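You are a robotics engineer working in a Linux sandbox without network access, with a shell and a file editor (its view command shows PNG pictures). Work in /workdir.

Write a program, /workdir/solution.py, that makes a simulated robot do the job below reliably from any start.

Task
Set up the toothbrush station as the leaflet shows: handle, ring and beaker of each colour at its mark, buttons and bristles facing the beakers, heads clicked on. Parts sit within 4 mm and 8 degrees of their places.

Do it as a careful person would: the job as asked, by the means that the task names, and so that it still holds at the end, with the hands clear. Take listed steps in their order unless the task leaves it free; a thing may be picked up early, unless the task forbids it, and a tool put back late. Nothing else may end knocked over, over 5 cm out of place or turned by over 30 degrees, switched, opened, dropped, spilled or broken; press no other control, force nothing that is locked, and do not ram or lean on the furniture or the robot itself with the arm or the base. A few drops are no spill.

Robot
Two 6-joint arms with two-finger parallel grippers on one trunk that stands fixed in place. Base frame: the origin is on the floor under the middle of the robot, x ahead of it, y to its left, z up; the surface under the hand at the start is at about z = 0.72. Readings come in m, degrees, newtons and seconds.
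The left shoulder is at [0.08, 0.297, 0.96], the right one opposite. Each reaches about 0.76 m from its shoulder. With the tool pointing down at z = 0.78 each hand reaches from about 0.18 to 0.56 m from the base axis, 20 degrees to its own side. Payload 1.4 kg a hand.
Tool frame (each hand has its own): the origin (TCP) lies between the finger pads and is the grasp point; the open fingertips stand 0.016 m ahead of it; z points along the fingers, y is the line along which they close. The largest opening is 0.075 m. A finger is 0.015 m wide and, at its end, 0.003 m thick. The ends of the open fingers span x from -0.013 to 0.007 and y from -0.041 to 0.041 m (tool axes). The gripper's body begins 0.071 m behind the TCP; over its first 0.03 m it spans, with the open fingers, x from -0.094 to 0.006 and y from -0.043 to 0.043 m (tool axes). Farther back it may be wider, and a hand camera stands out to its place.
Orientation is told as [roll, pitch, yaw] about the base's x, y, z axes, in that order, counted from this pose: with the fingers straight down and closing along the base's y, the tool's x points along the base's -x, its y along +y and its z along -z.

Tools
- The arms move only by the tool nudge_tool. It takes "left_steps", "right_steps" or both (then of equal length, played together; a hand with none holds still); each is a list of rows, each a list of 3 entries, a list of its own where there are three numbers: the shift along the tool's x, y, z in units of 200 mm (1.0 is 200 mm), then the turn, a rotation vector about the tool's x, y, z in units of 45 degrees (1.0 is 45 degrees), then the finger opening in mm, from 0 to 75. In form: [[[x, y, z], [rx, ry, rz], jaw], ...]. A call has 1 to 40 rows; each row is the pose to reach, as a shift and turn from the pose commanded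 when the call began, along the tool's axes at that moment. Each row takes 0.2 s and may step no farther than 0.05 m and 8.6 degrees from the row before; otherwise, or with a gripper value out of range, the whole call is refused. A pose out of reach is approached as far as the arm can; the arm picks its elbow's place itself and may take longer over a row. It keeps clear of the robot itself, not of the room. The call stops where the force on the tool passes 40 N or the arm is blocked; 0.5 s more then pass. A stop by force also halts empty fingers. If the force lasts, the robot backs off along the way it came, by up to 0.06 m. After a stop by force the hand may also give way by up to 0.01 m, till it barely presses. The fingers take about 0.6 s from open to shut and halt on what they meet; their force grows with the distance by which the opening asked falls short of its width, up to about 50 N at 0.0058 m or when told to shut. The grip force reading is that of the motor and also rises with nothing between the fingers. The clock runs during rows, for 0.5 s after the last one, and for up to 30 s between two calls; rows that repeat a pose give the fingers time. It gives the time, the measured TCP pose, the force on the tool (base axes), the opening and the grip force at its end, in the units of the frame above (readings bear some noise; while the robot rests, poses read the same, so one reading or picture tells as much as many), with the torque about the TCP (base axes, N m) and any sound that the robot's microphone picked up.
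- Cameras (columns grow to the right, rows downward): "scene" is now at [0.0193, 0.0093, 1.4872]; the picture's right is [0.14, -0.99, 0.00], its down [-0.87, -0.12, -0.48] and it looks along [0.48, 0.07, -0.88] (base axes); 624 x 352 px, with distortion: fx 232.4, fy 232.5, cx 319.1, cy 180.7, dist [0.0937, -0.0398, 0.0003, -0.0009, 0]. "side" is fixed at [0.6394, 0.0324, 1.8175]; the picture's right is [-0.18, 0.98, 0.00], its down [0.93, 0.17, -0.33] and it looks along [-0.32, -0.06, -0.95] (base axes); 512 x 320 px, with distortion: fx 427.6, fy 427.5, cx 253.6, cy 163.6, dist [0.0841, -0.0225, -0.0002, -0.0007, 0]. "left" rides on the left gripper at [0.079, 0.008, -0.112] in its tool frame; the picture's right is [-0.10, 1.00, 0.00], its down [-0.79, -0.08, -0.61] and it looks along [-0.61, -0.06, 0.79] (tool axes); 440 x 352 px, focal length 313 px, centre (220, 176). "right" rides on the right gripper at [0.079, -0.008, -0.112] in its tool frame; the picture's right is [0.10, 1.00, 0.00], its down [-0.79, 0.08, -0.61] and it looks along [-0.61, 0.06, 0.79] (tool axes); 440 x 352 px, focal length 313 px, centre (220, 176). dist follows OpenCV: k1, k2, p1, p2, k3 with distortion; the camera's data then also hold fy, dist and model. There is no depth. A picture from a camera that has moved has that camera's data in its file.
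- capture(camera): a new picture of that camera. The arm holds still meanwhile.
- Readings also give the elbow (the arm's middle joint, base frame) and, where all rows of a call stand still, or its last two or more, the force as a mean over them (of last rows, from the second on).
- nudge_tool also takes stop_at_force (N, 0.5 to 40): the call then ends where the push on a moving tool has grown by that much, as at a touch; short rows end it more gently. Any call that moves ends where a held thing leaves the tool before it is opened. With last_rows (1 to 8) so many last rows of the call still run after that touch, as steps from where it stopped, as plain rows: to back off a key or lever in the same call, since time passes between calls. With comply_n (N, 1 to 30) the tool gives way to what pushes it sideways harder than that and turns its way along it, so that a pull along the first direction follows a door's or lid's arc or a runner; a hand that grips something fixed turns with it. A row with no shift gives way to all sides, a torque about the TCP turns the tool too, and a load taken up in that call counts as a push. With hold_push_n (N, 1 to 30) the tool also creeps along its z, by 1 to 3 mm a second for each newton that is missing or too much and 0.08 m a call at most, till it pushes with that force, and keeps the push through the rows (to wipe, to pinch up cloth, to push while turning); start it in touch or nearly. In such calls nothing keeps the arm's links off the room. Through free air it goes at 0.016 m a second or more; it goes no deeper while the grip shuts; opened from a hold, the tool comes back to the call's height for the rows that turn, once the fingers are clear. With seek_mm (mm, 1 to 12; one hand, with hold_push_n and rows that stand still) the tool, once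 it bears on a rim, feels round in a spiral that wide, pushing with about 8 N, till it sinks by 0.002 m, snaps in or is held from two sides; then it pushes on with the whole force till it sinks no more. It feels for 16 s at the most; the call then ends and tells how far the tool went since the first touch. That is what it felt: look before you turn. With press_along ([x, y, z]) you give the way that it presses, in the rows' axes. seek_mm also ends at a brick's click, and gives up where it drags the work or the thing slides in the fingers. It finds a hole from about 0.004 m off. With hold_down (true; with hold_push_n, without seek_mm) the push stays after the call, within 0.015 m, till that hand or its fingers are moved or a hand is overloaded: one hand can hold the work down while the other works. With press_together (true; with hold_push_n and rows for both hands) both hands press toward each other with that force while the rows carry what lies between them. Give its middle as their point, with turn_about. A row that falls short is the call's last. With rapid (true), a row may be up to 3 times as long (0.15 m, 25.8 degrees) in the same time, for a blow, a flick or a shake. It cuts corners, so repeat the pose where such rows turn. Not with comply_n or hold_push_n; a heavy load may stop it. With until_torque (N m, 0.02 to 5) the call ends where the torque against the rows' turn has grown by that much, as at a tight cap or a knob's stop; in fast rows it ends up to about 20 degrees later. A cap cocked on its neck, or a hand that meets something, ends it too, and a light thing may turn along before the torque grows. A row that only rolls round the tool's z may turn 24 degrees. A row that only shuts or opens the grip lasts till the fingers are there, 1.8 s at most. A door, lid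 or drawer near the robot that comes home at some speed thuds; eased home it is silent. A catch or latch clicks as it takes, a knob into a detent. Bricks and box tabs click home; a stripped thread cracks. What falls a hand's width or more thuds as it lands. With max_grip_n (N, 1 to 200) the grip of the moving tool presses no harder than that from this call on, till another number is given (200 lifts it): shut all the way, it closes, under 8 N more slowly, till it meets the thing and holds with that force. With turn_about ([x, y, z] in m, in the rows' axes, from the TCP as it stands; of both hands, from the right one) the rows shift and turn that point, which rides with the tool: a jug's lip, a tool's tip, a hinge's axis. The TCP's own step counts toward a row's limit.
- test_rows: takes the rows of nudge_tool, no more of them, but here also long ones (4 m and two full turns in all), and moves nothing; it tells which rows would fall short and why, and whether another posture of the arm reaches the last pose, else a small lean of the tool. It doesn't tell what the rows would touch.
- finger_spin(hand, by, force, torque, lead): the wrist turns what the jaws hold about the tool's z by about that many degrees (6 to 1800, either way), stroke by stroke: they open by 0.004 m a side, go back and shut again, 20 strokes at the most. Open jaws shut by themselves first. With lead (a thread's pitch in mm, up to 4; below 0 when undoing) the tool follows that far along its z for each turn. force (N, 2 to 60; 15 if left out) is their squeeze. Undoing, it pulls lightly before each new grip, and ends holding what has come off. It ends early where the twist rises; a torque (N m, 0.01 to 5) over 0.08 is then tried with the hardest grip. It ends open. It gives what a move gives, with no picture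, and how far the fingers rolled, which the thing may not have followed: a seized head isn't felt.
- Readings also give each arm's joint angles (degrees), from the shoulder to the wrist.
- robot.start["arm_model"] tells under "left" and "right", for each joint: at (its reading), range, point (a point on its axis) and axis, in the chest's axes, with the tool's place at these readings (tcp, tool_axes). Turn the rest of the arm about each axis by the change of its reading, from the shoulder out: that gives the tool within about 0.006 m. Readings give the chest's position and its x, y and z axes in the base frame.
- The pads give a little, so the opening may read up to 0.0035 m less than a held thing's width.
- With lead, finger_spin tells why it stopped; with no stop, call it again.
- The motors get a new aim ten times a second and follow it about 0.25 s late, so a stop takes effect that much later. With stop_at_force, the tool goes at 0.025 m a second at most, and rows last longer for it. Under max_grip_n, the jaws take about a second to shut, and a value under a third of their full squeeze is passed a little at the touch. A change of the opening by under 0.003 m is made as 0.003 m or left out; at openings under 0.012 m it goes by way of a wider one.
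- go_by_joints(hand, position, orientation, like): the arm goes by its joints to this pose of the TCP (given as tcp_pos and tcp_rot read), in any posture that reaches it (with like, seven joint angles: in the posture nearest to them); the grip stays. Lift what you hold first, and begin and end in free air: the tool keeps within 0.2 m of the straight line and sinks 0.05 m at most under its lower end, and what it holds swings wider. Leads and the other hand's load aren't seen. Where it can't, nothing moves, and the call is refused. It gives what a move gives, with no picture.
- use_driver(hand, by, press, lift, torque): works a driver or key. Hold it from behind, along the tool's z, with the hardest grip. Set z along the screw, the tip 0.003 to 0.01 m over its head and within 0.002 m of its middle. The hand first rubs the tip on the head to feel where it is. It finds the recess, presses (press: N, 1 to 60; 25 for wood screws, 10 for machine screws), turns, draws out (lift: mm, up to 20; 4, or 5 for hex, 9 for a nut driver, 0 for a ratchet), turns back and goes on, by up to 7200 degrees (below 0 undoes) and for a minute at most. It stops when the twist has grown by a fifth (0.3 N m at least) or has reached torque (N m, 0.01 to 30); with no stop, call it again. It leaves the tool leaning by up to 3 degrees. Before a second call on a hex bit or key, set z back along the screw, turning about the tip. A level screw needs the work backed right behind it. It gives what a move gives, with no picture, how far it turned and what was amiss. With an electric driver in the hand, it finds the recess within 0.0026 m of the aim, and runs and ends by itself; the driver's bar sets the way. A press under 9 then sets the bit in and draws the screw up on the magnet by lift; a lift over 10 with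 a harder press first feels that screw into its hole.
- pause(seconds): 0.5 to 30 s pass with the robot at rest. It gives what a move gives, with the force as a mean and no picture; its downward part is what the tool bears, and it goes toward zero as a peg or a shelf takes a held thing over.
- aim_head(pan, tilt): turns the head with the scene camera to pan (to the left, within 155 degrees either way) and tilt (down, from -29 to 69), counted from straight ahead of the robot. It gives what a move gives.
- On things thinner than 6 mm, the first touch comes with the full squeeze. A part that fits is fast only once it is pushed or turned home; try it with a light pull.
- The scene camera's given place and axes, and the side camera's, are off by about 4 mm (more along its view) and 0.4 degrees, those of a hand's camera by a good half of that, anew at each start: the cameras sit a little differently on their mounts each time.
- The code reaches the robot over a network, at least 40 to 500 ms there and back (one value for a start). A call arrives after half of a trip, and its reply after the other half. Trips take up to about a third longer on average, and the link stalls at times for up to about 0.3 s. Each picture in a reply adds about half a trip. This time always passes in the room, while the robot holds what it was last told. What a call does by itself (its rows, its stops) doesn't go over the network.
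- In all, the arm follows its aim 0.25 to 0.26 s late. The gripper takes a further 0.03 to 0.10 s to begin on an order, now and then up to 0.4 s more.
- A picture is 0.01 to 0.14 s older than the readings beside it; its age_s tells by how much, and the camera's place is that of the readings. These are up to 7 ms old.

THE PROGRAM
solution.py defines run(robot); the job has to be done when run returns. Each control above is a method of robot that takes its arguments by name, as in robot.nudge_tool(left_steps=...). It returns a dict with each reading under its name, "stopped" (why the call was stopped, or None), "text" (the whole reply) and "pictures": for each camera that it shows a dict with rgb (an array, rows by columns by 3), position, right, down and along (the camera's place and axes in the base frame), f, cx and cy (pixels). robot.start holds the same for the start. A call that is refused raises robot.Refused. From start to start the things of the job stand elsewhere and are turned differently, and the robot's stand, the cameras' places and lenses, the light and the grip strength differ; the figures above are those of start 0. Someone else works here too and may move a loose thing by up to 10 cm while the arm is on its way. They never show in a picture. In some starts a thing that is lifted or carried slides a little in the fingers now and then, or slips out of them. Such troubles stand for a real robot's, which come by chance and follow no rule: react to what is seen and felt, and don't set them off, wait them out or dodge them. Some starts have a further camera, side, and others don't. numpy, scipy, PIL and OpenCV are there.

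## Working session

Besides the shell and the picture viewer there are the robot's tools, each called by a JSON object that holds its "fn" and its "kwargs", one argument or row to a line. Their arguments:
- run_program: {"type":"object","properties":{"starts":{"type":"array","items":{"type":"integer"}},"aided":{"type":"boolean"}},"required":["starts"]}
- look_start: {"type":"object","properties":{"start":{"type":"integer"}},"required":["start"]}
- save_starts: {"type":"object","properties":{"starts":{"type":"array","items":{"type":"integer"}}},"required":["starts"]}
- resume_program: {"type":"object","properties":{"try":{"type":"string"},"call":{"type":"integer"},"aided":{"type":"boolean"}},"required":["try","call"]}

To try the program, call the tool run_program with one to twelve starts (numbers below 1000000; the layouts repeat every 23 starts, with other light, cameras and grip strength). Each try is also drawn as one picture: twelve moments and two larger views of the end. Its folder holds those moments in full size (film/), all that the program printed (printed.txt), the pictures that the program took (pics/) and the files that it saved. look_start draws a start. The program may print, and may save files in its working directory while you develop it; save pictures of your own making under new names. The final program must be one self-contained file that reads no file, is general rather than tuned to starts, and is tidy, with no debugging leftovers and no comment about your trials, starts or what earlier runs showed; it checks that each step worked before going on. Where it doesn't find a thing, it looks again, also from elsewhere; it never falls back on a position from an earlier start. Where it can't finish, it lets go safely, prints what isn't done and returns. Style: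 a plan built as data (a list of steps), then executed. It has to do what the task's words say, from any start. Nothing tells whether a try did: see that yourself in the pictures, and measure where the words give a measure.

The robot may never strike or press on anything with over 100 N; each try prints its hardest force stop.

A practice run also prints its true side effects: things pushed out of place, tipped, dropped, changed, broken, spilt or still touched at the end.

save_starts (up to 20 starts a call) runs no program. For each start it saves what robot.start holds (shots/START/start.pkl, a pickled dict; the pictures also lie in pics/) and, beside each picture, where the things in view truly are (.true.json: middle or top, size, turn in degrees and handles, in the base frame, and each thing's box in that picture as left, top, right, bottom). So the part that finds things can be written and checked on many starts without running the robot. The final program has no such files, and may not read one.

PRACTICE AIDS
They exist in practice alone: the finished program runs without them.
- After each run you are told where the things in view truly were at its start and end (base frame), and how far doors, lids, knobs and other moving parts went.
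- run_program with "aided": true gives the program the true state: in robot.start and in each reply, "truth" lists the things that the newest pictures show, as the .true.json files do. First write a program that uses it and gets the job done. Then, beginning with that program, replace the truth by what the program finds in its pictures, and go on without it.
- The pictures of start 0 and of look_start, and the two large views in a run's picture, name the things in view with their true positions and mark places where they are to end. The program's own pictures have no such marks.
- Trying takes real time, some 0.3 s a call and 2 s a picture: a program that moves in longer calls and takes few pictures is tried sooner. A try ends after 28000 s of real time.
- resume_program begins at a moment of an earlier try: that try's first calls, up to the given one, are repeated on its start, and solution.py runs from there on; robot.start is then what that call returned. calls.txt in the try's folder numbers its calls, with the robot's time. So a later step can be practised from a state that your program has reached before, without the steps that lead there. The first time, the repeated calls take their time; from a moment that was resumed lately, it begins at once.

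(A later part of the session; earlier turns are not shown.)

```bash
cd /workdir && ls && wc -l src/*.py && cat mk.sh && cat patch.py && cat src/a_geometry.py src/b_shapes.py
```

```text
anakin.py
anastep.py
calls.py
dev.py
devlib.py
exp1.py
exp2.py
exp3.py
exp4.py
exp5.py
exp6.py
fails.py
finger.pkl
fitbase.py
joint.py
kin.py
layouts.pkl
mk.sh
patch.py
pecks.py
pics
raw.py
runs
s.sh
self.pkl
short.pkl
shots
showlog.py
sim.py
solution.py
src
src_021
start0
t1.py
t10.py
t11.py
t12.py
t13.py
t14.py
t15.py
t16.py
t17.py
t18.py
t19.py
t2.py
t20.py
t21.py
t22.py
t23.py
t24.py
t25.py
t26.py
t27.py
t28.py
t29.py
t3.py
t30.py
t31.py
t32.py
t4.py
t5.py
t6.py
t7.py
t8.py
t9.py
two.py
v
view.py
  172 src/a_geometry.py
  187 src/b_shapes.py
  162 src/c_belief.py
  318 src/d_vision.py
  268 src/e_arm.py
  257 src/f_cell.py
  326 src/g_work.py
  137 src/h_base.py
  121 src/i_plan.py
 1948 total
cd /workdir; cat src/[a-z]_*.py $1 patch.py > solution.py; python3 -c "import solution"; python3 -m pyflakes solution.py 2>/dev/null | head


# ======================= development logging
import pickle, copy, time, traceback
np.set_printoptions(precision=1, suppress=True, linewidth=200)
LOG = dict(views=[], calls=[]); TRUTH = {}; T0 = time.time(); NOTE = ['']
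def say(*a): print(*a, flush=True)
class Spy:
    def __init__(s, r): s.r, s.start, s.Refused, s.n = r, r.start, r.Refused, 0
    def __getattr__(s, k):
        def f(**a):
            rep = getattr(s.r, k)(**a); s.n += 1
            for t in rep.get('truth', ()) if isinstance(rep.get('truth', ()), (list, tuple)) else rep['truth']['things']: TRUTH[t['name']] = t
            if k == 'capture': LOG['pic'] = rep['pictures'][a['camera']]
            else:
                LOG['calls'].append((s.n, k, {x: v for x, v in a.items() if 'steps' not in x}, {x: v for x, v in rep.items() if x not in ('pictures', 'truth')}, [arm.command.copy() for arm in CELL[0].arms]))
                if rep.get('stopped'): say(f'   #{s.n} STOPPED', rep['stopped'])
                for w in ('thud', 'click', 'crack', 'sound', 'heard'):
                    if w in rep['text'].lower(): say(f'   #{s.n} SOUND', [l for l in rep['text'].split('\n') if w in l.lower()]); break
            return rep
        return f
CELL = []
def truth_of(part):
    for n, t in TRUTH.items():
        if part.kind in n and (part.colour in n): return frame([t['centre'][0]*1e3, t['centre'][1]*1e3, t['foot_top_z'][0]*1e3]) @ turn(t['yaw']), t
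    return None, None
def snapshot(view):
    return dict(n=CELL[0].robot.n, note=NOTE[0], pic=LOG.get('pic'), cam=view.camera.pose.copy(), white=[a.white for a in CELL[0].arms if a.camera is view.camera],
                bodies=[(b.name, b.pose.copy(), getattr(b, 'kind', ''), getattr(b, 'colour', ''), [a.side for a in CELL[0].arms if b is a.palm] + [s for a in CELL[0].arms for f, s in zip(a.fingers, (1, -1)) if f is b], b.parent is view.camera.parent) for b in CELL[0].bodies()])
_init, _look, _observe, _fit, _detect, _overview = Cell.__init__, Cell.look, Cell.observe, Cell.fit, Cell.detect, Cell.overview
def init(self, robot): CELL.append(self); _init(self, Spy(robot))
LINE = []
def fit(self, view, body, extra):
    f = _fit(self, view, body, extra); LOG['fit'] = f; return f
def observe(self, view, body, moved=None):
    before = body.pose.copy(); fits = []
    def fit2(v, b, e): f = _fit(self, v, b, e); fits.append(f); return f
    self.fit = fit2; r = _observe(self, view, body, moved); del self.fit
    if r is not None:
        s = f"{body.name}{'' if r else ' MISS'} " + '/'.join(f'n{f.count} {f.share:.2f} x{f.surprise:.0f}' for f in fits) + f' d{np.linalg.norm(fits[-1].small[3:]):.1f}'
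        LINE.append(s)
    return r
def look(self, arm, *parts):
    flush(); r = _look(self, arm, *parts); LOG['views'].append(snapshot(self.view))
    say(f' #{self.robot.n} v{len(LOG["views"])-1} {arm.name[0].upper()}:', '; '.join(LINE)); LINE.clear(); return r
def flush():
    if LINE: say('    +', '; '.join(LINE)); LINE.clear()
def detect(self, view, part):
    r = _detect(self, view, part); LINE.clear()
    if r:
        t = truth_of(part)[0]; say('    found', part.name, part.pose[:3, 3], round(heading(part.pose)), '' if t is None else f'err {part.pose[:3, 3]-t[:3, 3]}')
        LOG['views'][-1] = snapshot(view)
    return r
def overview(self, *a, **k):
    v = _overview(self, *a, **k); LOG['views'].append(snapshot(v)); t = truth_of(self.base)[0]
    say('overview', self.base.known, self.base.pose[:3, 3], round(heading(self.base.pose)), '' if t is None else f'err {self.base.pose[:3, 3]-t[:3, 3]}'); return v
Cell.__init__, Cell.look, Cell.observe, Cell.detect, Cell.overview = init, look, observe, detect, overview
_run = run
def run(robot):
    try: _run(robot)
    except Exception: flush(); say(traceback.format_exc()[-1500:])
    finally:
        flush(); LOG.pop('pic', 0); LOG.pop('fit', 0)
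        if CELL: LOG['room'] = CELL[0].room
        pickle.dump(LOG, open('log.pkl', 'wb')); say(f'real {time.time()-T0:.0f}s cpu {time.process_time():.0f}s')
QUIET = [False]
_say = say
def say(*a):
    open('say.txt', 'a').write(' '.join(map(str, a)) + '\n')
    if str(a[0]).startswith(('Traceback', 'real')): _say(*a)
_co = carry_out
def carry_out(cell, step):
    NOTE[0] = step.title; return _co(cell, step)
"""Sets up the toothbrush station with two soft arms.

The arms' readings are several degrees and millimetres off, so the program keeps one Kalman
filter over the arms' errors and the poses of all parts, and feeds it with the outlines that the
two hand cameras see. One hand carries a part while the other watches it from the side.

Lengths are in mm. Poses are 4 x 4 matrices. A small motion is a rotation vector (radians)
followed by a shift. A part's frame has its origin at its foot, z up and -y to its front.
"""
import collections
import contextlib
import copy
import itertools

import cv2
import numpy as np
from scipy.ndimage import median_filter
from scipy.spatial import ConvexHull
from scipy.spatial.distance import cdist
from scipy.spatial.transform import Rotation

TABLE = 720.
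DEG = np.pi / 180
UP = np.array([0., 0., 1.])


# ---------------------------------------------------------------------------- geometry

def unit(vectors):
    return vectors / (np.linalg.norm(vectors, axis=-1, keepdims=True) + 1e-12)


def dot(a, b):
    return (a * b).sum(-1)


def wrap(degrees):
    return (degrees + 180) % 360 - 180


def ramp(value, low, high):
    return np.clip((value - low) / (high - low), 0, 1)


def grid(*ranges):
    """All combinations of the given values, one in each row."""
    return np.stack(np.meshgrid(*ranges, indexing='ij'), -1).reshape(-1, len(ranges)).astype(float)


def frame(position=(0, 0, 0), axes=np.eye(3)):
    position, axes = np.asarray(position, float), np.asarray(axes, float)
    pose = np.zeros(np.broadcast_shapes(position.shape[:-1], axes.shape[:-2]) + (4, 4))
    pose[..., :3, :3], pose[..., :3, 3], pose[..., 3, 3] = axes, position, 1
    return pose


def shift(x=0., y=0., z=0.):
    return frame(np.stack(np.broadcast_arrays(x, y, z), -1))


def rotation(vectors):
    vectors = np.asarray(vectors, float)
    matrices = Rotation.from_rotvec(vectors.reshape(-1, 3)).as_matrix()
    return matrices.reshape(vectors.shape[:-1] + (3, 3))


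def turn(degrees, axis=UP):
    return frame(axes=rotation(np.asarray(degrees, float)[..., None] * DEG * np.asarray(axis)))


def motion(small):
    return frame(small[..., 3:], rotation(small[..., :3]))


def inverse(pose):
    axes = np.swapaxes(pose[..., :3, :3], -1, -2)
    return frame(-(axes @ pose[..., :3, 3:])[..., 0], axes)


def between(start, end):
    """The small motion, in the axes of start, that leads to end."""
    pose = inverse(start) @ end
    return np.r_[Rotation.from_matrix(pose[:3, :3]).as_rotvec(), pose[:3, 3]]


def carry(pose, points):
    return points @ np.swapaxes(pose[..., :3, :3], -1, -2) + pose[..., None, :3, 3]


def adjoint(pose):
    """Turns a small motion in the axes of pose into a twist in the outer axes."""
    axes = pose[:3, :3]
    return np.block([[axes, np.zeros((3, 3))], [np.cross(pose[:3, 3], axes.T).T, axes]])


def heading(pose):
    return np.degrees(np.arctan2(pose[..., 1, 0], pose[..., 0, 0]))


def lean(pose):
    return np.degrees(np.arccos(np.clip(pose[..., 2, 2], -1, 1)))


def upright(pose):
    return frame(pose[:3, 3]) @ turn(heading(pose))


def sigmas(tilt, yaw, flat, height):
    """Standard deviations of a small motion, from degrees and mm."""
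    return np.array([tilt * DEG, tilt * DEG, yaw * DEG, flat, flat, height])


# ---------------------------------------------------------------------------- arm kinematics

FINGERS_DOWN = frame(axes=np.diag([-1., 1., -1.]))
SHOULDER = np.array([60., 300., 960.])
SHOULDER_OFFSET, UPPER_ARM, FOREARM, WRIST_LINK, ELBOW_ZERO = 20., 264., 252.2, 74.2, 13.77
WRIST_IN_TOOL = np.array([[-43.8, 0., -166.2]])
JOINT_RANGES = np.array([[-148, 148], [-88, 118], [ELBOW_ZERO + 10, 175], [-88, 88], [15, 165],
                         [-118, 118]])


def hand_pose(position, yaw, tilt):
    """The tool with its fingers tilted from straight down toward the direction yaw."""
    return frame(position) @ turn(yaw) @ turn(tilt, (0, -1, 0)) @ FINGERS_DOWN


def solve_arm(side, tool):
    """Joint angles, points on the joints' axes and those axes; side is 1 left and -1 right."""
    root = SHOULDER * [1, side, 1]
    wrist = carry(tool, WRIST_IN_TOOL)[..., 0, :]
    out = unit((wrist - root) * [1, 1, 0])
    across = np.cross(UP, out)
    fingers, back = tool[..., :3, 2], -tool[..., :3, 0]
    aside = dot(fingers, across)
    link = unit(fingers - aside[..., None] * across)
    shoulder, knuckle = root + SHOULDER_OFFSET * out, wrist - WRIST_LINK * link
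    far, high = dot(knuckle - shoulder, out), (knuckle - shoulder)[..., 2]
    cosine = (far ** 2 + high ** 2 - UPPER_ARM ** 2 - FOREARM ** 2) / (2 * UPPER_ARM * FOREARM)
    bend = np.arccos(np.clip(cosine, -1, 1)) - np.maximum(cosine - 1, 0) * 2
    pitch = np.arctan2(far, high) - np.arctan2(FOREARM * np.sin(bend),
                                               UPPER_ARM + FOREARM * np.cos(bend))
    total = np.arctan2(dot(link, out), link[..., 2]) % (2 * np.pi)
    hinge = np.cross(link, across)
    roll = np.arctan2(dot(np.cross(back, hinge), fingers), dot(hinge, back))
    elbow = shoulder + UPPER_ARM * (np.sin(pitch)[..., None] * out + np.cos(pitch)[..., None] * UP)
    angles = np.degrees(np.stack([-side * np.arctan2(out[..., 1], out[..., 0]), pitch, bend,
                                  total - pitch - bend, side * np.arcsin(aside), side * roll], -1))
    angles += [0, 0, ELBOW_ZERO, -ELBOW_ZERO, 90, 0]
    points = np.stack(np.broadcast_arrays(root, shoulder, elbow, knuckle, wrist, wrist), -2)
    axes = np.stack(np.broadcast_arrays(-side * UP, across, across, across, side * hinge,
                                        -side * fingers), -2)
    return angles, points, axes


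def joint_slack(side, tool):
    """Degrees left to the nearest joint limit; below zero the pose is out of reach."""
    angles = solve_arm(side, tool)[0]
    return np.minimum(angles - JOINT_RANGES[:, 0], JOINT_RANGES[:, 1] - angles).min(-1)


def gravity_torques(tool, points, axes):
    """Rough torques (N m) of the arm's own weight about its joints."""
    centres = [points[..., 1:3, :].mean(-2), points[..., 2:4, :].mean(-2), points[..., 4, :],
               carry(tool, np.array([[-40., 0., -90.]]))[..., 0, :]]
    torques = np.zeros(points.shape[:-1])
    for first_beyond, centre, mass in zip((2, 3, 4, 6), centres, (.9, 1., .5, .7)):
        moment = dot(np.cross(centre[..., None, :] - points, -9.8e-3 * mass * UP), axes)
        torques[..., :first_beyond] += moment[..., :first_beyond]
    return torques


# ---------------------------------------------------------------------------- shapes

class Solid:
    """A convex piece of one colour; one with a window shows only through that other piece."""

    def __init__(self, colour, points, window=None):
        self.colour, self.window = colour, window
        self.points = points = np.asarray(points, float)
        hull = ConvexHull(points)
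        self.planes = np.unique(hull.equations.round(5), axis=0)
        self.low, self.high = points.min(0), points.max(0)
        self.centre = (self.low + self.high) / 2
        self.radius = np.linalg.norm(points - self.centre, axis=1).max()
        self.inner = points.mean(0)
        face, corner = np.nonzero(hull.neighbors > np.arange(len(hull.neighbors))[:, None])
        normals = hull.equations[np.c_[face, hull.neighbors[face, corner]], :3]
        ends = points[hull.simplices[face[:, None], (corner[:, None] + [1, 2]) % 3]]
        sharp = dot(normals[:, 0], normals[:, 1]) < .9999
        self.edges, self.edge_normals = ends[sharp], normals[sharp]

    def distance(self, points):
        """At most the distance to the surface; below zero inside."""
        return (points @ self.planes[:, :3].T + self.planes[:, 3]).max(-1)

    def entry(self, eye, rays):
        """How far along each ray the piece begins; infinite where the ray misses it."""
        slopes = rays @ self.planes[:, :3].T
        crossings = -(self.planes[:, :3] @ eye + self.planes[:, 3]) / (slopes + 1e-12)
        enter = np.where(slopes < 0, crossings, -np.inf).max(1)
        leave = np.where(slopes < 0, np.inf, crossings).min(1)
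        return np.where((enter < leave) & (enter > 0), enter, np.inf)


def spread_along(edges, counts):
    """Evenly spaced points on line segments, and the segment of each."""
    owner = np.repeat(np.arange(len(edges)), counts)
    share = (np.arange(len(owner)) - (np.cumsum(counts) - counts)[owner] + .5) / counts[owner]
    return edges[owner, 0] + share[:, None] * (edges[owner, 1] - edges[owner, 0]), owner


class Shape:
    """A rigid set of convex pieces, with a cloud of surface points for clearance checks."""

    def __init__(self, solids, grain=5.):
        self.solids = solids
        edges = np.concatenate([solid.edges for solid in solids])
        lengths = np.linalg.norm(edges[:, 1] - edges[:, 0], axis=1)
        cloud = np.r_[edges[:, 0], spread_along(edges, np.ceil(lengths / 3).astype(int))[0]]
        self.cloud = cloud[np.unique(np.round(cloud / grain), axis=0, return_index=True)[1]]
        self.corners = np.concatenate([solid.points for solid in solids])
        self.low, self.high = self.corners.min(0), self.corners.max(0)
        self.centre = (self.low + self.high) / 2


def lathe(levels, x=0., y=0.):
    """Corner points of a round body, from (height, radius) pairs."""
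    angles = (np.arange(32) + .5) * np.pi / 16
    return np.array([(x + r * np.cos(a), y + r * np.sin(a), z) for z, r in levels for a in angles])


def box(xs, ys, zs):
    return grid(xs, ys, zs)


def bevelled(levels):
    """Corner points of a bar with cut corners, from (height, half width, half depth, cut)."""
    return np.array([(sx * (a - dx), sy * (b - dy), z) for z, a, b, cut in levels
                     for sx, sy in grid((-1, 1), (-1, 1)) for dx, dy in ((cut, 0), (0, cut))])


BRUSH_COLOURS = ('blue', 'pink', 'green', 'yellow')
MARK_X = dict(zip(BRUSH_COLOURS, (-111., -37., 37., 111.)), mint=-74., sand=0., orange=74.)
POCKET_Y, RECESS_Y, BLOCK_FRONT = 40., -28., 18.
BASE_HALF = np.array([148., 62.])
PLATE_TOP, BLOCK_TOP, SEAT_Z = 16., 34., 10.
SHOULDER_Z, COLLAR_TOP, SHAFT_TOP = 115.5, 124.5, 143.
RING_HEIGHT = 8.
TRAY_HALF, TRAY_FLOOR, LIP_TOP, LIP_WIDTH, RACK_TOP = (131., 146.), 5., 10.3, 2.5, 27.
RACK_Y, RACK_HALF = (90., 98.), (116., 105.)


def base_shape():
    xs = (-BASE_HALF[0], BASE_HALF[0])
    solids = [Solid('white', box(xs, (-BASE_HALF[1], BASE_HALF[1]), (2.5, PLATE_TOP))),
              Solid('white', box(xs, (BLOCK_FRONT, BASE_HALF[1]), (PLATE_TOP, BLOCK_TOP)))]
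    film = (BLOCK_TOP - .1, BLOCK_TOP + .05)
    for colour, x in MARK_X.items():
        if colour not in BRUSH_COLOURS:
            solids.append(Solid('hole', lathe([(z, 13.5) for z in film], x, POCKET_Y)))
            continue
        recess = Solid('hole', lathe([(PLATE_TOP - .1, 25), (PLATE_TOP + .05, 25)], x, RECESS_Y))
        solids += [recess,
                   Solid(colour, lathe([(SEAT_Z, 20), (SEAT_Z + .1, 20)], x, RECESS_Y), recess),
                   Solid(colour, box((x - 12, x + 12), (20.3, 27.3), film)),
                   Solid('hole', box((x - 12.35, x + 12.35), (POCKET_Y - 10.3, POCKET_Y + 10.3), film))]
    return Shape(solids)


def tray_shape(hand):
    """The left tray (0) has a rack, a row of pegs and a row of studs; the right one a rack."""
    (x, y), lip = TRAY_HALF, (0, LIP_TOP)
    solids = [Solid('tray', box((LIP_WIDTH - x, x - LIP_WIDTH), (LIP_WIDTH - y, y - LIP_WIDTH),
                                (0, TRAY_FLOOR))),
              Solid('tray', box((-RACK_HALF[hand], RACK_HALF[hand]),
                                (RACK_Y[hand] - 20, RACK_Y[hand] + 20), (TRAY_FLOOR, RACK_TOP)))]
    for side in (-1, 1):
        solids += [Solid('tray', box((side * x, side * (x - LIP_WIDTH)), (3 - y, y - 3), lip)),
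                   Solid('tray', box((3 - x, x - 3), (side * y, side * (y - LIP_WIDTH)), lip))]
    for across in (-93, -31, 31, 93) if hand == 0 else ():
        solids += [Solid(None, lathe([(TRAY_FLOOR, r), (TRAY_FLOOR + h, r)], across, along)[::4])
                   for along, r, h in ((-90, 4, 4), (-5, 1.6, 14))]
    return Shape(solids, grain=2.)


def handle_shape(colour):
    button = lathe([(9.5, 5.5), (10.7, 5.5)])[:, [0, 2, 1]] * [1, -1, 1] + [0, 0, 83.6]
    return Shape([Solid(colour, bevelled([(0, 10.8, 8.6, 4.4), (1.5, 11.9, 9.7, 5),
                                          (SHOULDER_Z - 2, 11.9, 9.7, 5), (SHOULDER_Z, 10.5, 8.3, 4.5)])),
                  Solid('white', button),
                  Solid('white', lathe([(SHOULDER_Z, 5.4), (COLLAR_TOP, 5.4)])),
                  Solid(None, lathe([(COLLAR_TOP, 2.2), (SHAFT_TOP, 2.2)]))])


def ring_shape(colour):
    return Shape([Solid(colour, lathe([(0, 8.9), (.6, 9.5), (7.4, 9.5), (RING_HEIGHT, 8.9)]))])


def head_shape(_):
    neck, brush = 35.5, 47.5
    return Shape([Solid('white', lathe([(0, 6.85), (.6, 7.25), (6, 7.3), (14, 7.05), (24, 5.4), (neck, 3.2)])),
                  Solid('white', lathe([(neck, 3.2), (brush, 2.75)])),
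                  Solid('white', np.r_[box((-5, 5), (-2, 2), (brush + 1, 69)), box((-4, 4), (-2, 2), (brush, 70))]),
                  Solid('white', box((-4.4, 4.4), (-11.7, -2), (49.5, 68)))])


def dispenser_shape(colour):
    return Shape([Solid('white', lathe([(0, 13), (32, 13)])),
                  Solid(colour, lathe([(32, 12.7), (83.5, 12.7)])),
                  Solid('white', lathe([(83.5, 13), (87.8, 13), (89.8, 10.9)])),
                  Solid('white', lathe([(89.8, 10.9), (106, 10.9), (108, 8.9)]))])


def timer_shape(_):
    return Shape([Solid('cork', lathe([(0, 13), (5.7, 13)])),
                  Solid('sand', lathe([(7.7, 6.8), (14, 8.45), (26, 7.9), (33.5, 2)])),
                  Solid('cork', lathe([(76.3, 13), (81, 13), (82, 12)]))])


def beaker_shape(colour):
    return Shape([Solid(colour, lathe([(0, 22.6), (1, 23.6), (77, 27.3), (78, 26.3)]))])


FINGERTIP = np.array([6.2, 0., 14.4])


def finger_shape(side):
    """A finger in the tool's axes, with its pad at y = 0."""
    tip = [(6.2, 0, 14.4), (6.3, 3.2, 14.4), (-5, 0, 14.6), (-5.25, 1.9, 14.6)]
    kink = [(6.6, .2, -7.5), (4.9, 7.6, -7.5), (-23.8, .3, -7.5), (-25.9, 4.5, -7.5)]
    knee = [(6.8, 3.9, -45), (5.4, 22.4, -45), (-55.9, 2.45, -45), (-56.2, 23.2, -45)]
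    root = [(6.6, 24, -53), *box((-72, 9), (4, 24), (-66,))]
    return Shape([Solid(colour, np.array(points) * [1, side, 1]) for colour, points in
                  (('dark', tip + kink), ('dark', kink + knee), (None, knee + root))])


def camera_mount(side):
    along, right = unit(np.array([-.6088, -.060 * side, .791])), np.array([-.098 * side, .9952, 0])
    down = unit(np.cross(along, right))
    return frame((79.5, 7.8 * side, -112), np.c_[np.cross(down, along), down, along])


def palm_shape(side):
    """The gripper's body, its motor, the camera and its stalk, in the tool's axes."""
    camera = carry(camera_mount(side), box((-15, 15), (-15, 15), (-28, -.5)))
    stalk = np.r_[box((70, 85), (-12, 12), (-145, -125)), box((-15,), (-12, 12), (-150, -130))]
    return Shape([Solid(None, box((-94, 7), (-48, 48), (-101, -67))),
                  Solid(None, lathe([(-200, 34), (-101, 34)], -44)),
                  Solid(None, camera), Solid(None, stalk)])


def trunk_solids():
    """The robot's own cross beam, mast and shoulder posts, with the margin that it keeps."""
    return [Solid(None, box((-50, 168), (-440, 440), (780, 872))),
            *(Solid(None, lathe([(800, 62), (top, 62)], x, y))
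              for x, y, top in ((60, 300, 1010), (60, -300, 1010), (0, 0, 1500)))]
```

```bash
cd /workdir && cat src/c_belief.py src/d_vision.py
```

```text
# ---------------------------------------------------------------------------- estimation

def spread(deviations, axes=np.eye(4)):
    """The covariance of a small motion whose deviations are given in other axes."""
    root = adjoint(axes) * deviations
    return root @ root.T


class Belief:
    """An error-state Kalman filter over the arms' errors and the poses of all bodies."""

    def __init__(self, size=400):
        self.error, self.covariance = np.zeros(size), np.zeros((size, size))
        self.used, self.members = 0, []

    def claim(self, member, deviations):
        slot = slice(self.used, self.used + len(deviations))
        self.used = slot.stop
        self.covariance[slot, slot] = np.diag(np.square(deviations))
        self.members.append(member)
        return slot

    def fuse(self, sensitivity, information, pull):
        """Takes in a measurement of sensitivity @ error, given in information form."""
        cross = self.covariance @ sensitivity.T
        gain = cross @ np.linalg.inv(np.eye(len(pull)) + information @ sensitivity @ cross)
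        self.covariance -= gain @ information @ cross.T
        self.covariance = (self.covariance + self.covariance.T) / 2
        change = gain @ pull
        for member in self.members:
            member.correct(change[member.slot])


class Body:
    """A rigid body whose pose is estimated relative to a parent (None is the room)."""

    sunk = -np.inf

    def __init__(self, belief, parent, local, deviations, shape=None, name=''):
        self.belief, self.parent, self.local, self.shape, self.name = (belief, parent, local,
                                                                       shape, name)
        self.slot = belief.claim(self, deviations)

    @property
    def pose(self):
        return self.parent.pose @ self.local if self.parent else self.local

    def correct(self, change):
        self.local = self.local @ motion(change)

    def sensitivity(self):
        """How the filter's errors move this body, as twists in the room's axes."""
        twists = self.parent.sensitivity() if self.parent else np.zeros((6, len(self.belief.error)))
        twists[:, self.slot] += adjoint(self.pose)
        return twists

    def against(self, other):
        """How the filter's errors move this body relative to another, in its own axes."""
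        twists = self.sensitivity() - (other.sensitivity() if other else 0)
        return adjoint(inverse(self.pose)) @ twists

    def doubt(self, other):
        sensitivity = self.against(other)
        return sensitivity @ self.belief.covariance @ sensitivity.T

    def loosen(self, doubt):
        """Allows for an unknown motion with this covariance."""
        self.belief.covariance[self.slot, self.slot] += doubt

    def attach(self, parent):
        """Lets the body move with another parent from now on."""
        change = np.eye(len(self.belief.error))
        change[self.slot] = self.against(parent)
        self.belief.covariance = change @ self.belief.covariance @ change.T
        self.local = inverse(parent.pose) @ self.pose if parent else self.pose
        self.parent = parent

    def restart(self, parent, local, doubt):
        """Forgets what was known about the body."""
        self.parent, self.local = parent, local
        self.belief.covariance[self.slot], self.belief.covariance[:, self.slot] = 0, 0
        self.loosen(doubt)

    def assume(self, other, pose, deviations):
        """Takes in that the body is at pose; axes with an infinite deviation stay free."""
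        information = np.diag(1 / np.square(deviations))
        self.belief.fuse(self.against(other), information, information @ between(self.pose, pose))


class Tool:
    """Where a hand truly is: its reading, bent by joint offsets, sag and the stand's error."""

    OFFSETS, SAG, STAND, PLAY = slice(0, 6), slice(6, 12), slice(12, 18), slice(18, 24)
    PLAY_SIZE = np.array([.15 * DEG] * 3 + [.7] * 3)
    PLAY_LENGTH = 90.

    def __init__(self, belief, side, reading):
        self.belief, self.side, self.reading, self.parent = belief, side, reading, None
        self.errors = np.zeros(24)
        self.slot = belief.claim(self, np.r_[np.array([1.2, 1.2, 1.2, 2.5, 2.5, 2.5]) * DEG,
                                             np.array([0, .1, .2, 1.2, 1.5, .5]) * DEG,
                                             [1.2 * DEG] * 3, [6.] * 3, self.PLAY_SIZE])
        self.stand = frame(SHOULDER * [1, side, 1])
        self.pose = self.true_pose(reading)

    def true_pose(self, reading):
        _, points, axes = solve_arm(self.side, reading)
        torques = gravity_torques(reading, points, axes)
        bends = self.errors[self.OFFSETS] + self.errors[self.SAG] * torques
        joints = frame(points, rotation(axes * bends[..., None])) @ frame(-points)
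        pose = reading @ motion(self.errors[self.PLAY])
        for joint in reversed(range(6)):
            pose = joints[..., joint, :, :] @ pose
        return self.stand @ motion(self.errors[self.STAND]) @ inverse(self.stand) @ pose

    def reading_for(self, pose):
        """The reading at which the hand truly is at pose."""
        reading = pose
        for _ in range(4):
            reading = reading @ inverse(self.true_pose(reading)) @ pose
        return reading

    def correct(self, change):
        self.errors = self.errors + change
        self.pose = self.true_pose(self.reading)

    def sensitivity(self):
        _, points, axes = solve_arm(self.side, self.reading)
        joints = np.c_[axes, np.cross(points, axes)].T
        twists = np.zeros((6, len(self.belief.error)))
        twists[:, self.slot] = np.c_[joints, joints * gravity_torques(self.reading, points, axes),
                                     adjoint(self.stand), adjoint(self.pose)]
        return twists

    def read(self, reading):
        """Follows a new reading; the part of the error that no model explains fades on the way."""
        way = between(self.reading, reading)
        way = np.linalg.norm(way[3:]) + 200 * np.linalg.norm(way[:3])
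        self.reading = reading
        self.fade(np.exp(-way / self.PLAY_LENGTH))

    def fade(self, kept, size=1.):
        play = slice(self.slot.start + self.PLAY.start, self.slot.stop)
        covariance = self.belief.covariance
        covariance[play] *= kept
        covariance[:, play] *= kept
        covariance[play, play] += np.diag((1 - kept ** 2) * (size * self.PLAY_SIZE) ** 2)
        self.errors[self.PLAY] *= kept
        self.pose = self.true_pose(self.reading)


class Fixture(Body):
    """A body that sits at an exactly known pose on its parent."""

    def __init__(self, belief, parent, local, shape=None, name=''):
        self.belief, self.parent, self.local, self.shape, self.name = (belief, parent, local,
                                                                       shape, name)

    def sensitivity(self):
        return self.parent.sensitivity() if self.parent else np.zeros((6, len(self.belief.error)))


# ---------------------------------------------------------------------------- vision

# hue and its tolerance, the range of saturation, and the range of brightness as a share of white
COLOURS = {
    'blue': (210, 14, .42, 1.1, .12, 2), 'pink': (340, 22, .19, 1.1, .14, 2),
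    'green': (137, 28, .21, 1.1, .12, 2), 'yellow': (49, 7, .45, 1.1, .16, 2),
    'mint': (173, 13, .40, 1.1, .14, 2), 'orange': (26, 7, .62, 1.1, .2, 2),
    'sand': (264, 28, .16, 1.1, .14, 2), 'cork': (32, 9, .28, .68, .22, 2),
    'wood': (35, 10, .27, .66, .25, 2), 'white': (0, 999, -.1, .17, .36, 2),
    'dark': (0, 999, -.1, .45, -.1, .45), 'hole': (0, 999, -.1, .3, -.1, 2),
    'tray': (204, 22, .14, .5, .1, 2),
}
NEUTRAL = ('white', 'dark', 'hole', 'cork')
WHITE = np.array([205., 202., 195.])
LOOK_GAP = 1.6


def likeness(rgb, colour, shade=1., gloss=1.):
    """From 0 to 1, how much white-balanced pixels look like a colour.

    A shade below 1 lets darker pixels pass, and a gloss below 1 paler ones.
    """
    hue, tolerance, pale, vivid, dim, bright = COLOURS[colour]
    tolerance, pale = tolerance / gloss ** .5, pale * gloss if pale > 0 else pale
    hsv = cv2.cvtColor(np.float32(rgb).reshape(-1, 1, 3), cv2.COLOR_RGB2HSV).reshape(rgb.shape)
    tolerance = tolerance * (1 + 1.5 * ramp(hsv[..., 2], .25, .05))
    return (ramp(abs(wrap(hsv[..., 0] - hue)), 1.3 * tolerance, .7 * tolerance)
            * ramp(hsv[..., 1], pale - .05, pale + .05) * ramp(hsv[..., 1], vivid + .05, vivid - .05)
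            * ramp(hsv[..., 2] / shade, dim - .05, dim + .05) * ramp(hsv[..., 2], bright + .05, bright - .05))


def pick_pixels(image, pixels, border=cv2.BORDER_CONSTANT):
    flat = np.float32(pixels).reshape(-1, 2)
    padded = np.zeros((-(-len(flat) // 1024) * 1024 + 1024, 2), np.float32)
    padded[:len(flat)] = flat
    values = cv2.remap(image, padded.reshape(-1, 1024, 2), None, cv2.INTER_LINEAR, borderMode=border)
    return values.reshape((-1,) + image.shape[2:])[:len(flat)].reshape(
        pixels.shape[:-1] + image.shape[2:])


def picture_pose(picture):
    axes = np.array([picture['right'], picture['down'], picture['along']]).T
    return frame(np.array(picture['position']) * 1000, Rotation.from_matrix(axes).as_matrix())


def first_hits(eye, rays, poses):
    """The first piece that each ray meets, its body and its distance; poses maps the bodies."""
    depth = np.full(len(rays), np.inf)
    pieces, owners = np.full(len(rays), None), np.full(len(rays), None)
    for body, pose in poses.items():
        local_eye, local_rays = (eye - pose[:3, 3]) @ pose[:3, :3], rays @ pose[:3, :3]
        for solid in body.shape.solids:
            toward = solid.centre - local_eye
            tangent = toward @ toward - solid.radius ** 2
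            near = np.nonzero(local_rays @ toward > (np.sqrt(tangent) if tangent > 0 else -np.inf))[0]
            if len(near) and not solid.window:
                entry = solid.entry(local_eye, local_rays[near])
                nearer = entry < depth[near]
                hit = near[nearer]
                depth[hit], pieces[hit], owners[hit] = entry[nearer], solid, body
    return pieces, owners, depth


class View:
    """One picture, with the camera body that took it and the bodies that may show in it."""

    def __init__(self, picture, camera, white, bodies):
        rgb = picture['rgb']
        self.focal, self.middle = picture['f'], np.array([picture['cx'], picture['cy']]) - .5
        if 'dist' in picture:
            lens = np.array([[self.focal, 0, self.middle[0]], [0, self.focal, self.middle[1]],
                             [0, 0, 1]])
            rgb = cv2.undistort(rgb, lens, np.array(picture['dist']))
        self.rgb = cv2.GaussianBlur(np.float32(rgb / white), (0, 0), .6)
        self.size = np.array(rgb.shape[1::-1])
        self.camera, self.bodies, self.maps = camera, bodies, {}
        self.open = np.ones(rgb.shape[:2], np.float32)
        for body in bodies:
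            if isinstance(body, Fixture) and camera.parent and body.parent is camera.parent:
                for solid in body.shape.solids:
                    self.paint(self.open, body.pose, solid, 0)

    def frozen(self):
        """This view for use after its camera has moved on."""
        view = copy.copy(self)
        view.camera, view.maps = Fixture(None, None, self.camera.pose), {}
        return view

    def project(self, pose, points):
        seen = carry(inverse(self.camera.pose) @ pose, points)
        return seen[..., :2] / np.maximum(seen[..., 2:], 1) * self.focal + self.middle

    def rays(self, pixels):
        rays = np.c_[(pixels - self.middle) / self.focal, np.ones(len(pixels))]
        return unit(rays) @ self.camera.pose[:3, :3].T

    def within(self, pixels, margin=4):
        return ((pixels > margin) & (pixels < self.size - 1 - margin)).all(-1)

    def cast(self, pixels, body, pose):
        """What each pixel shows, with one body taken to be at the given pose."""
        poses = {**{other: other.pose for other in self.bodies}, body: pose}
        return first_hits(self.camera.pose[:3, 3], self.rays(pixels), poses)

    def contour(self, body, pose, spacing):
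        """Points on the pieces' silhouettes, the outward normals there, and their pieces."""
        eye = (inverse(pose) @ self.camera.pose)[:3, 3]
        found = []
        for solid in body.shape.solids:
            facing = dot(solid.edge_normals, (eye - solid.edges[:, 0])[:, None]) > 0
            edges = solid.edges[facing[:, 0] != facing[:, 1]]
            if solid.colour is None or not len(edges):
                continue
            ends = self.project(pose, edges.reshape(-1, 3)).reshape(-1, 2, 2)
            lengths = np.minimum(np.linalg.norm(ends[:, 1] - ends[:, 0], axis=1), 600) / spacing
            counts = np.diff(np.round(np.r_[0, np.cumsum(lengths)])).astype(int)
            points, owner = spread_along(edges, counts)
            normals = unit(np.cross(edges[:, 1] - edges[:, 0], edges[:, 0] - eye))[owner]
            normals *= np.sign(dot(normals, points - solid.inner))[:, None]
            found.append((points, normals, np.full(len(points), solid)))
        return [np.concatenate(column) for column in zip(*found)]

    def outline(self, body, pose, spacing=3.):
        """The part of the contour that should show in this picture."""
        points, normals, solids = self.contour(body, pose, spacing)
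        relative = inverse(self.camera.pose) @ pose
        seen, pixels = carry(relative, points), self.project(pose, points)
        outward = unit((normals @ relative[:3, :3].T)[:, :2])
        keep = np.nonzero(self.within(pixels) & (seen[:, 2] > 30) & (points[:, 2] > body.sunk))[0]
        probes = np.r_[pixels[keep] - LOOK_GAP * outward[keep], pixels[keep] + LOOK_GAP * outward[keep]]
        pieces, owners, depth = (np.split(a, 2) for a in self.cast(probes, body, pose))
        distance = np.linalg.norm(seen[keep], axis=1)
        shows = np.zeros(len(keep), bool)
        for k, solid in enumerate(solids[keep]):
            inside, outside, own = pieces[0][k], pieces[1][k], owners[1][k] is body
            if solid.window:
                shows[k] = inside is solid.window and outside is solid.window
            elif inside is solid and owners[0][k] is body:
                merges = outside and (outside.colour in (solid.colour, None) if own else
                                      outside.colour == solid.colour not in NEUTRAL)
                shows[k] = not merges and (own or depth[1][k] > distance[k] - 6)
        keep = keep[shows]
        return points[keep], normals[keep], solids[keep], pixels[keep], outward[keep]

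    def find_edges(self, solids, pixels, outward, reach, dusk=.15):
        """Per outline point: the best colour step, how sure it is, and if the background blends in.

        Pixels darker than dusk may be of any colour.
        """
        steps = np.arange(-reach - 2.5, reach + 2.6, .5)
        line = pixels[:, None] + steps[:, None] * outward[:, None]
        aside = outward[:, None, ::-1] * [1, -1]
        profile = sum(pick_pixels(self.rgb, line + k * aside, cv2.BORDER_REPLICATE)
                      for k in (-1, 0, 1)) / 3
        colours = np.array([solid.colour for solid in solids])
        alike, sheen = np.zeros((2,) + profile.shape[:2])
        for colour in set(colours):
            alike[colours == colour] = likeness(profile[colours == colour], colour, .4)
            sheen[colours == colour] = .5 * likeness(profile[colours == colour], colour, .4, .3)
        gloom = ramp(profile.max(-1) / np.reshape(dusk, (-1, 1)), 1, .55) * (colours != 'hole')[:, None]
        alike = np.maximum(alike, .7 * gloom)
        inner, outer = profile[:, :-8], profile[:, 8:]
        change = profile[:, 5:-3] - profile[:, 3:-5]
        tinted = ~np.isin(colours, NEUTRAL)[:, None]
        shading = unit(inner) * dot(change, unit(inner))[..., None]
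        strength = np.linalg.norm(change - .75 * tinted[..., None] * shading, axis=-1)
        fitting = np.maximum(alike, sheen)[:, :-8] * (1 - np.where(tinted, .9, .6) * alike[:, 8:])
        holes = colours == 'hole'
        fitting[holes] = (alike[:, 8:] * (change.sum(-1) > 0) * (outer.min(-1) > .4))[holes]
        crests = (strength[:, 1:-1] >= strength[:, :-2]) & (strength[:, 1:-1] > strength[:, 2:])
        merit = (fitting * strength / (strength + .03))[:, 1:-1] * crests * (strength[:, 1:-1] > .012)
        places = steps[5:-5]
        rows, best = np.arange(len(pixels)), (merit * np.exp(-(places / reach) ** 2)).argmax(1)
        before, at, after = (strength[rows, best + k] for k in range(3))
        offset = places[best] + .25 * np.clip((before - after) / (before - 2 * at + after - 1e-9), -1, 1)
        sure = ramp(merit[rows, best], .03, .35)
        blends = ((alike.min(1) > .5) & ~tinted[:, 0] & ~holes | (gloom[:, :4].mean(1) > .2)) & (sure < .3)
        return pixels + offset[:, None] * outward, sure, blends

    def track(self, body, guess, doubt):
        """Fits the body's outline to the picture, from a small motion guess off its pose.

        Gives the fitted motion, the measurement in information form, the number of outline
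        points that should show, and the share of them that lie on an edge.
        """
        home, state = body.pose, np.r_[guess, 0, 0, 0, 0]
        eye = (inverse(home) @ self.camera.pose)[:3, 3]
        size_error = .5 / np.linalg.norm(body.shape.high - body.shape.low)
        prior = np.zeros((10, 10))
        prior[:6, :6] = np.linalg.inv(doubt)
        prior[6:, 6:] = np.diag(np.array([.25, .1, .1, size_error]) ** -2)
        for reach in (5., 3.5, 2.5, 2.):
            points, normals, solids, pixels, outward = self.outline(body, home @ motion(state[:6]))
            if len(points) < 8:
                return Fit(state[:6], None, None, len(points), 0.)
            shaded = ramp(np.linalg.norm(points - eye, axis=1), 175, 150) * np.isin(
                [solid.colour for solid in solids], NEUTRAL)
            edges, sure, blends = self.find_edges(solids, pixels, outward, reach, .15 + .4 * shaded)
            for _ in range(3):
                pose = home @ motion(state[:6])
                relative = inverse(self.camera.pose) @ pose
                gain = self.focal / carry(relative, points)[:, 2] / np.linalg.norm(
                    (normals @ relative[:3, :3].T)[:, :2], axis=1)
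                slopes = np.c_[gain[:, None] * np.c_[np.cross(points, normals), normals],
                               np.ones(len(points)), outward, gain * dot(points, normals)]
                misses = dot(edges - self.project(pose, points), outward) - slopes[:, 6:] @ state[6:]
                weights = sure / (1 + (misses / (reach / 4)) ** 2) ** 2 / (
                    .6 ** 2 * max(1, len(points) / 150))
                information = slopes.T @ (slopes * weights[:, None])
                pull = slopes.T @ (weights * misses) + information @ state
                state = np.linalg.solve(information + prior, pull)
        count = len(points) - .8 * blends.sum()
        share = np.sum((sure > .3) & (abs(misses) < 1)) / count
        folded = information[:6, 6:] @ np.linalg.inv(information[6:, 6:] + prior[6:, 6:])
        return Fit(state[:6], information[:6, :6] - folded @ information[6:, :6],
                   pull[:6] - folded @ pull[6:], int(count), share)

    def evidence(self, colour, body):
        """A map from -1 to 1 for a colour, zero where the own hand or a known look-alike shows."""
        if (colour, body) not in self.maps:
            evidence = np.float32(2 * likeness(self.rgb, colour) - 1) * self.open
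            for other in self.bodies:
                for solid in other.shape.solids if other is not body else ():
                    if solid.colour == colour:
                        self.paint(evidence, other.pose, solid, 0)
            self.maps[colour, body] = cv2.GaussianBlur(evidence, (0, 0), .8)
        return self.maps[colour, body]

    def paint(self, image, pose, solid, value):
        if (carry(inverse(self.camera.pose) @ pose, solid.points)[:, 2] > 15).all():
            corners = np.int32(np.clip(self.project(pose, solid.points), -4000, 4000).round())
            cv2.fillConvexPoly(image, cv2.convexHull(corners), value)

    def scores(self, body, pose, candidates, occluded=True):
        """How well the colours just inside and outside the outline agree at poses near pose."""
        bodies, self.bodies = self.bodies, self.bodies if occluded else []
        points, normals, solids, _, _ = self.outline(body, pose, 2.)
        self.bodies = bodies
        useful = np.nonzero([solid.colour != 'hole' for solid in solids])[0]
        useful = useful[::max(1, len(useful) // 60)]
        total = np.zeros(len(candidates))
        colours = np.array([solid.colour for solid in solids[useful]])
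        for colour in set(colours):
            these = useful[colours == colour]
            distance = np.linalg.norm(carry(pose, points[these]) - self.camera.pose[:3, 3], axis=1)
            gap = normals[these] * np.clip(2.2 * distance / self.focal, 1.5, 4)[:, None]
            inside, outside = (pick_pixels(self.evidence(colour, body),
                                           self.project(candidates, points[these] + sign * gap))
                               for sign in (-1, 1))
            total += np.minimum(inside, (inside - outside) / 2).sum(1)
        return total / max(len(useful), 10)

    def search(self, body, doubt, rounds=3):
        """The small motion, drawn from the doubt, at which the body's colours agree best."""
        random = np.random.default_rng(0)
        root, home = np.linalg.cholesky(doubt), body.pose
        draws = random.normal(size=(2500, 6)) * 1.4
        for size in .35 * .45 ** np.arange(rounds):
            merit = self.scores(body, home, home @ motion(draws @ root.T))
            merit -= .004 * dot(draws, draws)
            best = draws[np.argsort(-merit)[:12]]
            draws = np.r_[best, np.repeat(best, 50, 0) + random.normal(size=(600, 6)) * size]
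        return root @ best[0]

    def promise(self, body, poses):
        """A quick test of many poses: the colour shows within the pieces, and not around them."""
        keys = [solid for solid in body.shape.solids if solid.colour not in (*NEUTRAL, None)]
        keys = keys or [solid for solid in body.shape.solids if solid.colour == 'white'][:1]
        keys = [solid for solid in keys if solid.radius > .8 * max(key.radius for key in keys)]
        merit = np.zeros(len(poses))
        for solid in keys:
            radius, _, height = (solid.high - solid.low) / 2
            centres = carry(poses, solid.centre[None])
            away = unit((centres - self.camera.pose[:3, 3]) * [1, 1, 0])
            axes = np.concatenate([np.cross(away, UP), away, UP + 0 * away], 1)
            within, beyond = min(.62 * radius, 6.5), 1.25 * radius + 3
            levels = np.linspace(max(-.6 * height, body.sunk + 3 - solid.centre[2]), .7 * height, 3)
            probes = (grid((-within, within), (-.55 * within,), levels),
                      grid((-beyond, beyond), (0,), levels),
                      np.array([(0, beyond, height + 2), (0, -beyond, -height - 2)]))
            inside, beside, ends = (
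                pick_pixels(self.evidence(solid.colour, body),
                            self.project(np.eye(4), centres + offsets @ axes)) for offsets in probes)
            inside, beside = inside.mean(1), beside.mean(1)
            merit += np.minimum(inside, (inside - beside) / 2) - .4 * np.maximum(ends, 0).sum(1)
        return merit / len(keys)

    def balance(self, base, pose):
        """Makes the bare top of the base white; gives the factor, or None if too little shows."""
        points = grid(np.linspace(-140, 140, 29), (-57, 4, 10, 56), (PLATE_TOP,))
        points[points[:, 1] > BLOCK_FRONT, 2] = BLOCK_TOP
        pixels = self.project(pose, points)
        pixels = pixels[self.within(pixels)]
        bare = [owner is base and piece.colour == 'white'
                for piece, owner, _ in zip(*self.cast(pixels, base, pose))]
        if sum(bare) < 15:
            return None
        colours = pick_pixels(self.rgb, pixels[bare])
        white = np.median(colours[colours.min(1) >= np.median(colours.min(1))], 0)
        self.rgb, self.maps = self.rgb / white, {}
        return white


def peaks(poses, merit, most):
    """The best few poses that lie apart from each other, with their merits."""
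    merit, found = merit.copy(), []
    while len(found) < most and merit.max(initial=0) > .12:
        found.append((poses[merit.argmax()], merit.max()))
        merit[np.linalg.norm(poses[:, :3] - found[-1][0][:3], axis=1) @ [40, 40, 40, 1] < 25] = -1
    return found


class Fit:
    def __init__(self, small, information, pull, count, share):
        self.small, self.information, self.pull = small, information, pull
        self.count, self.share = count, share
```

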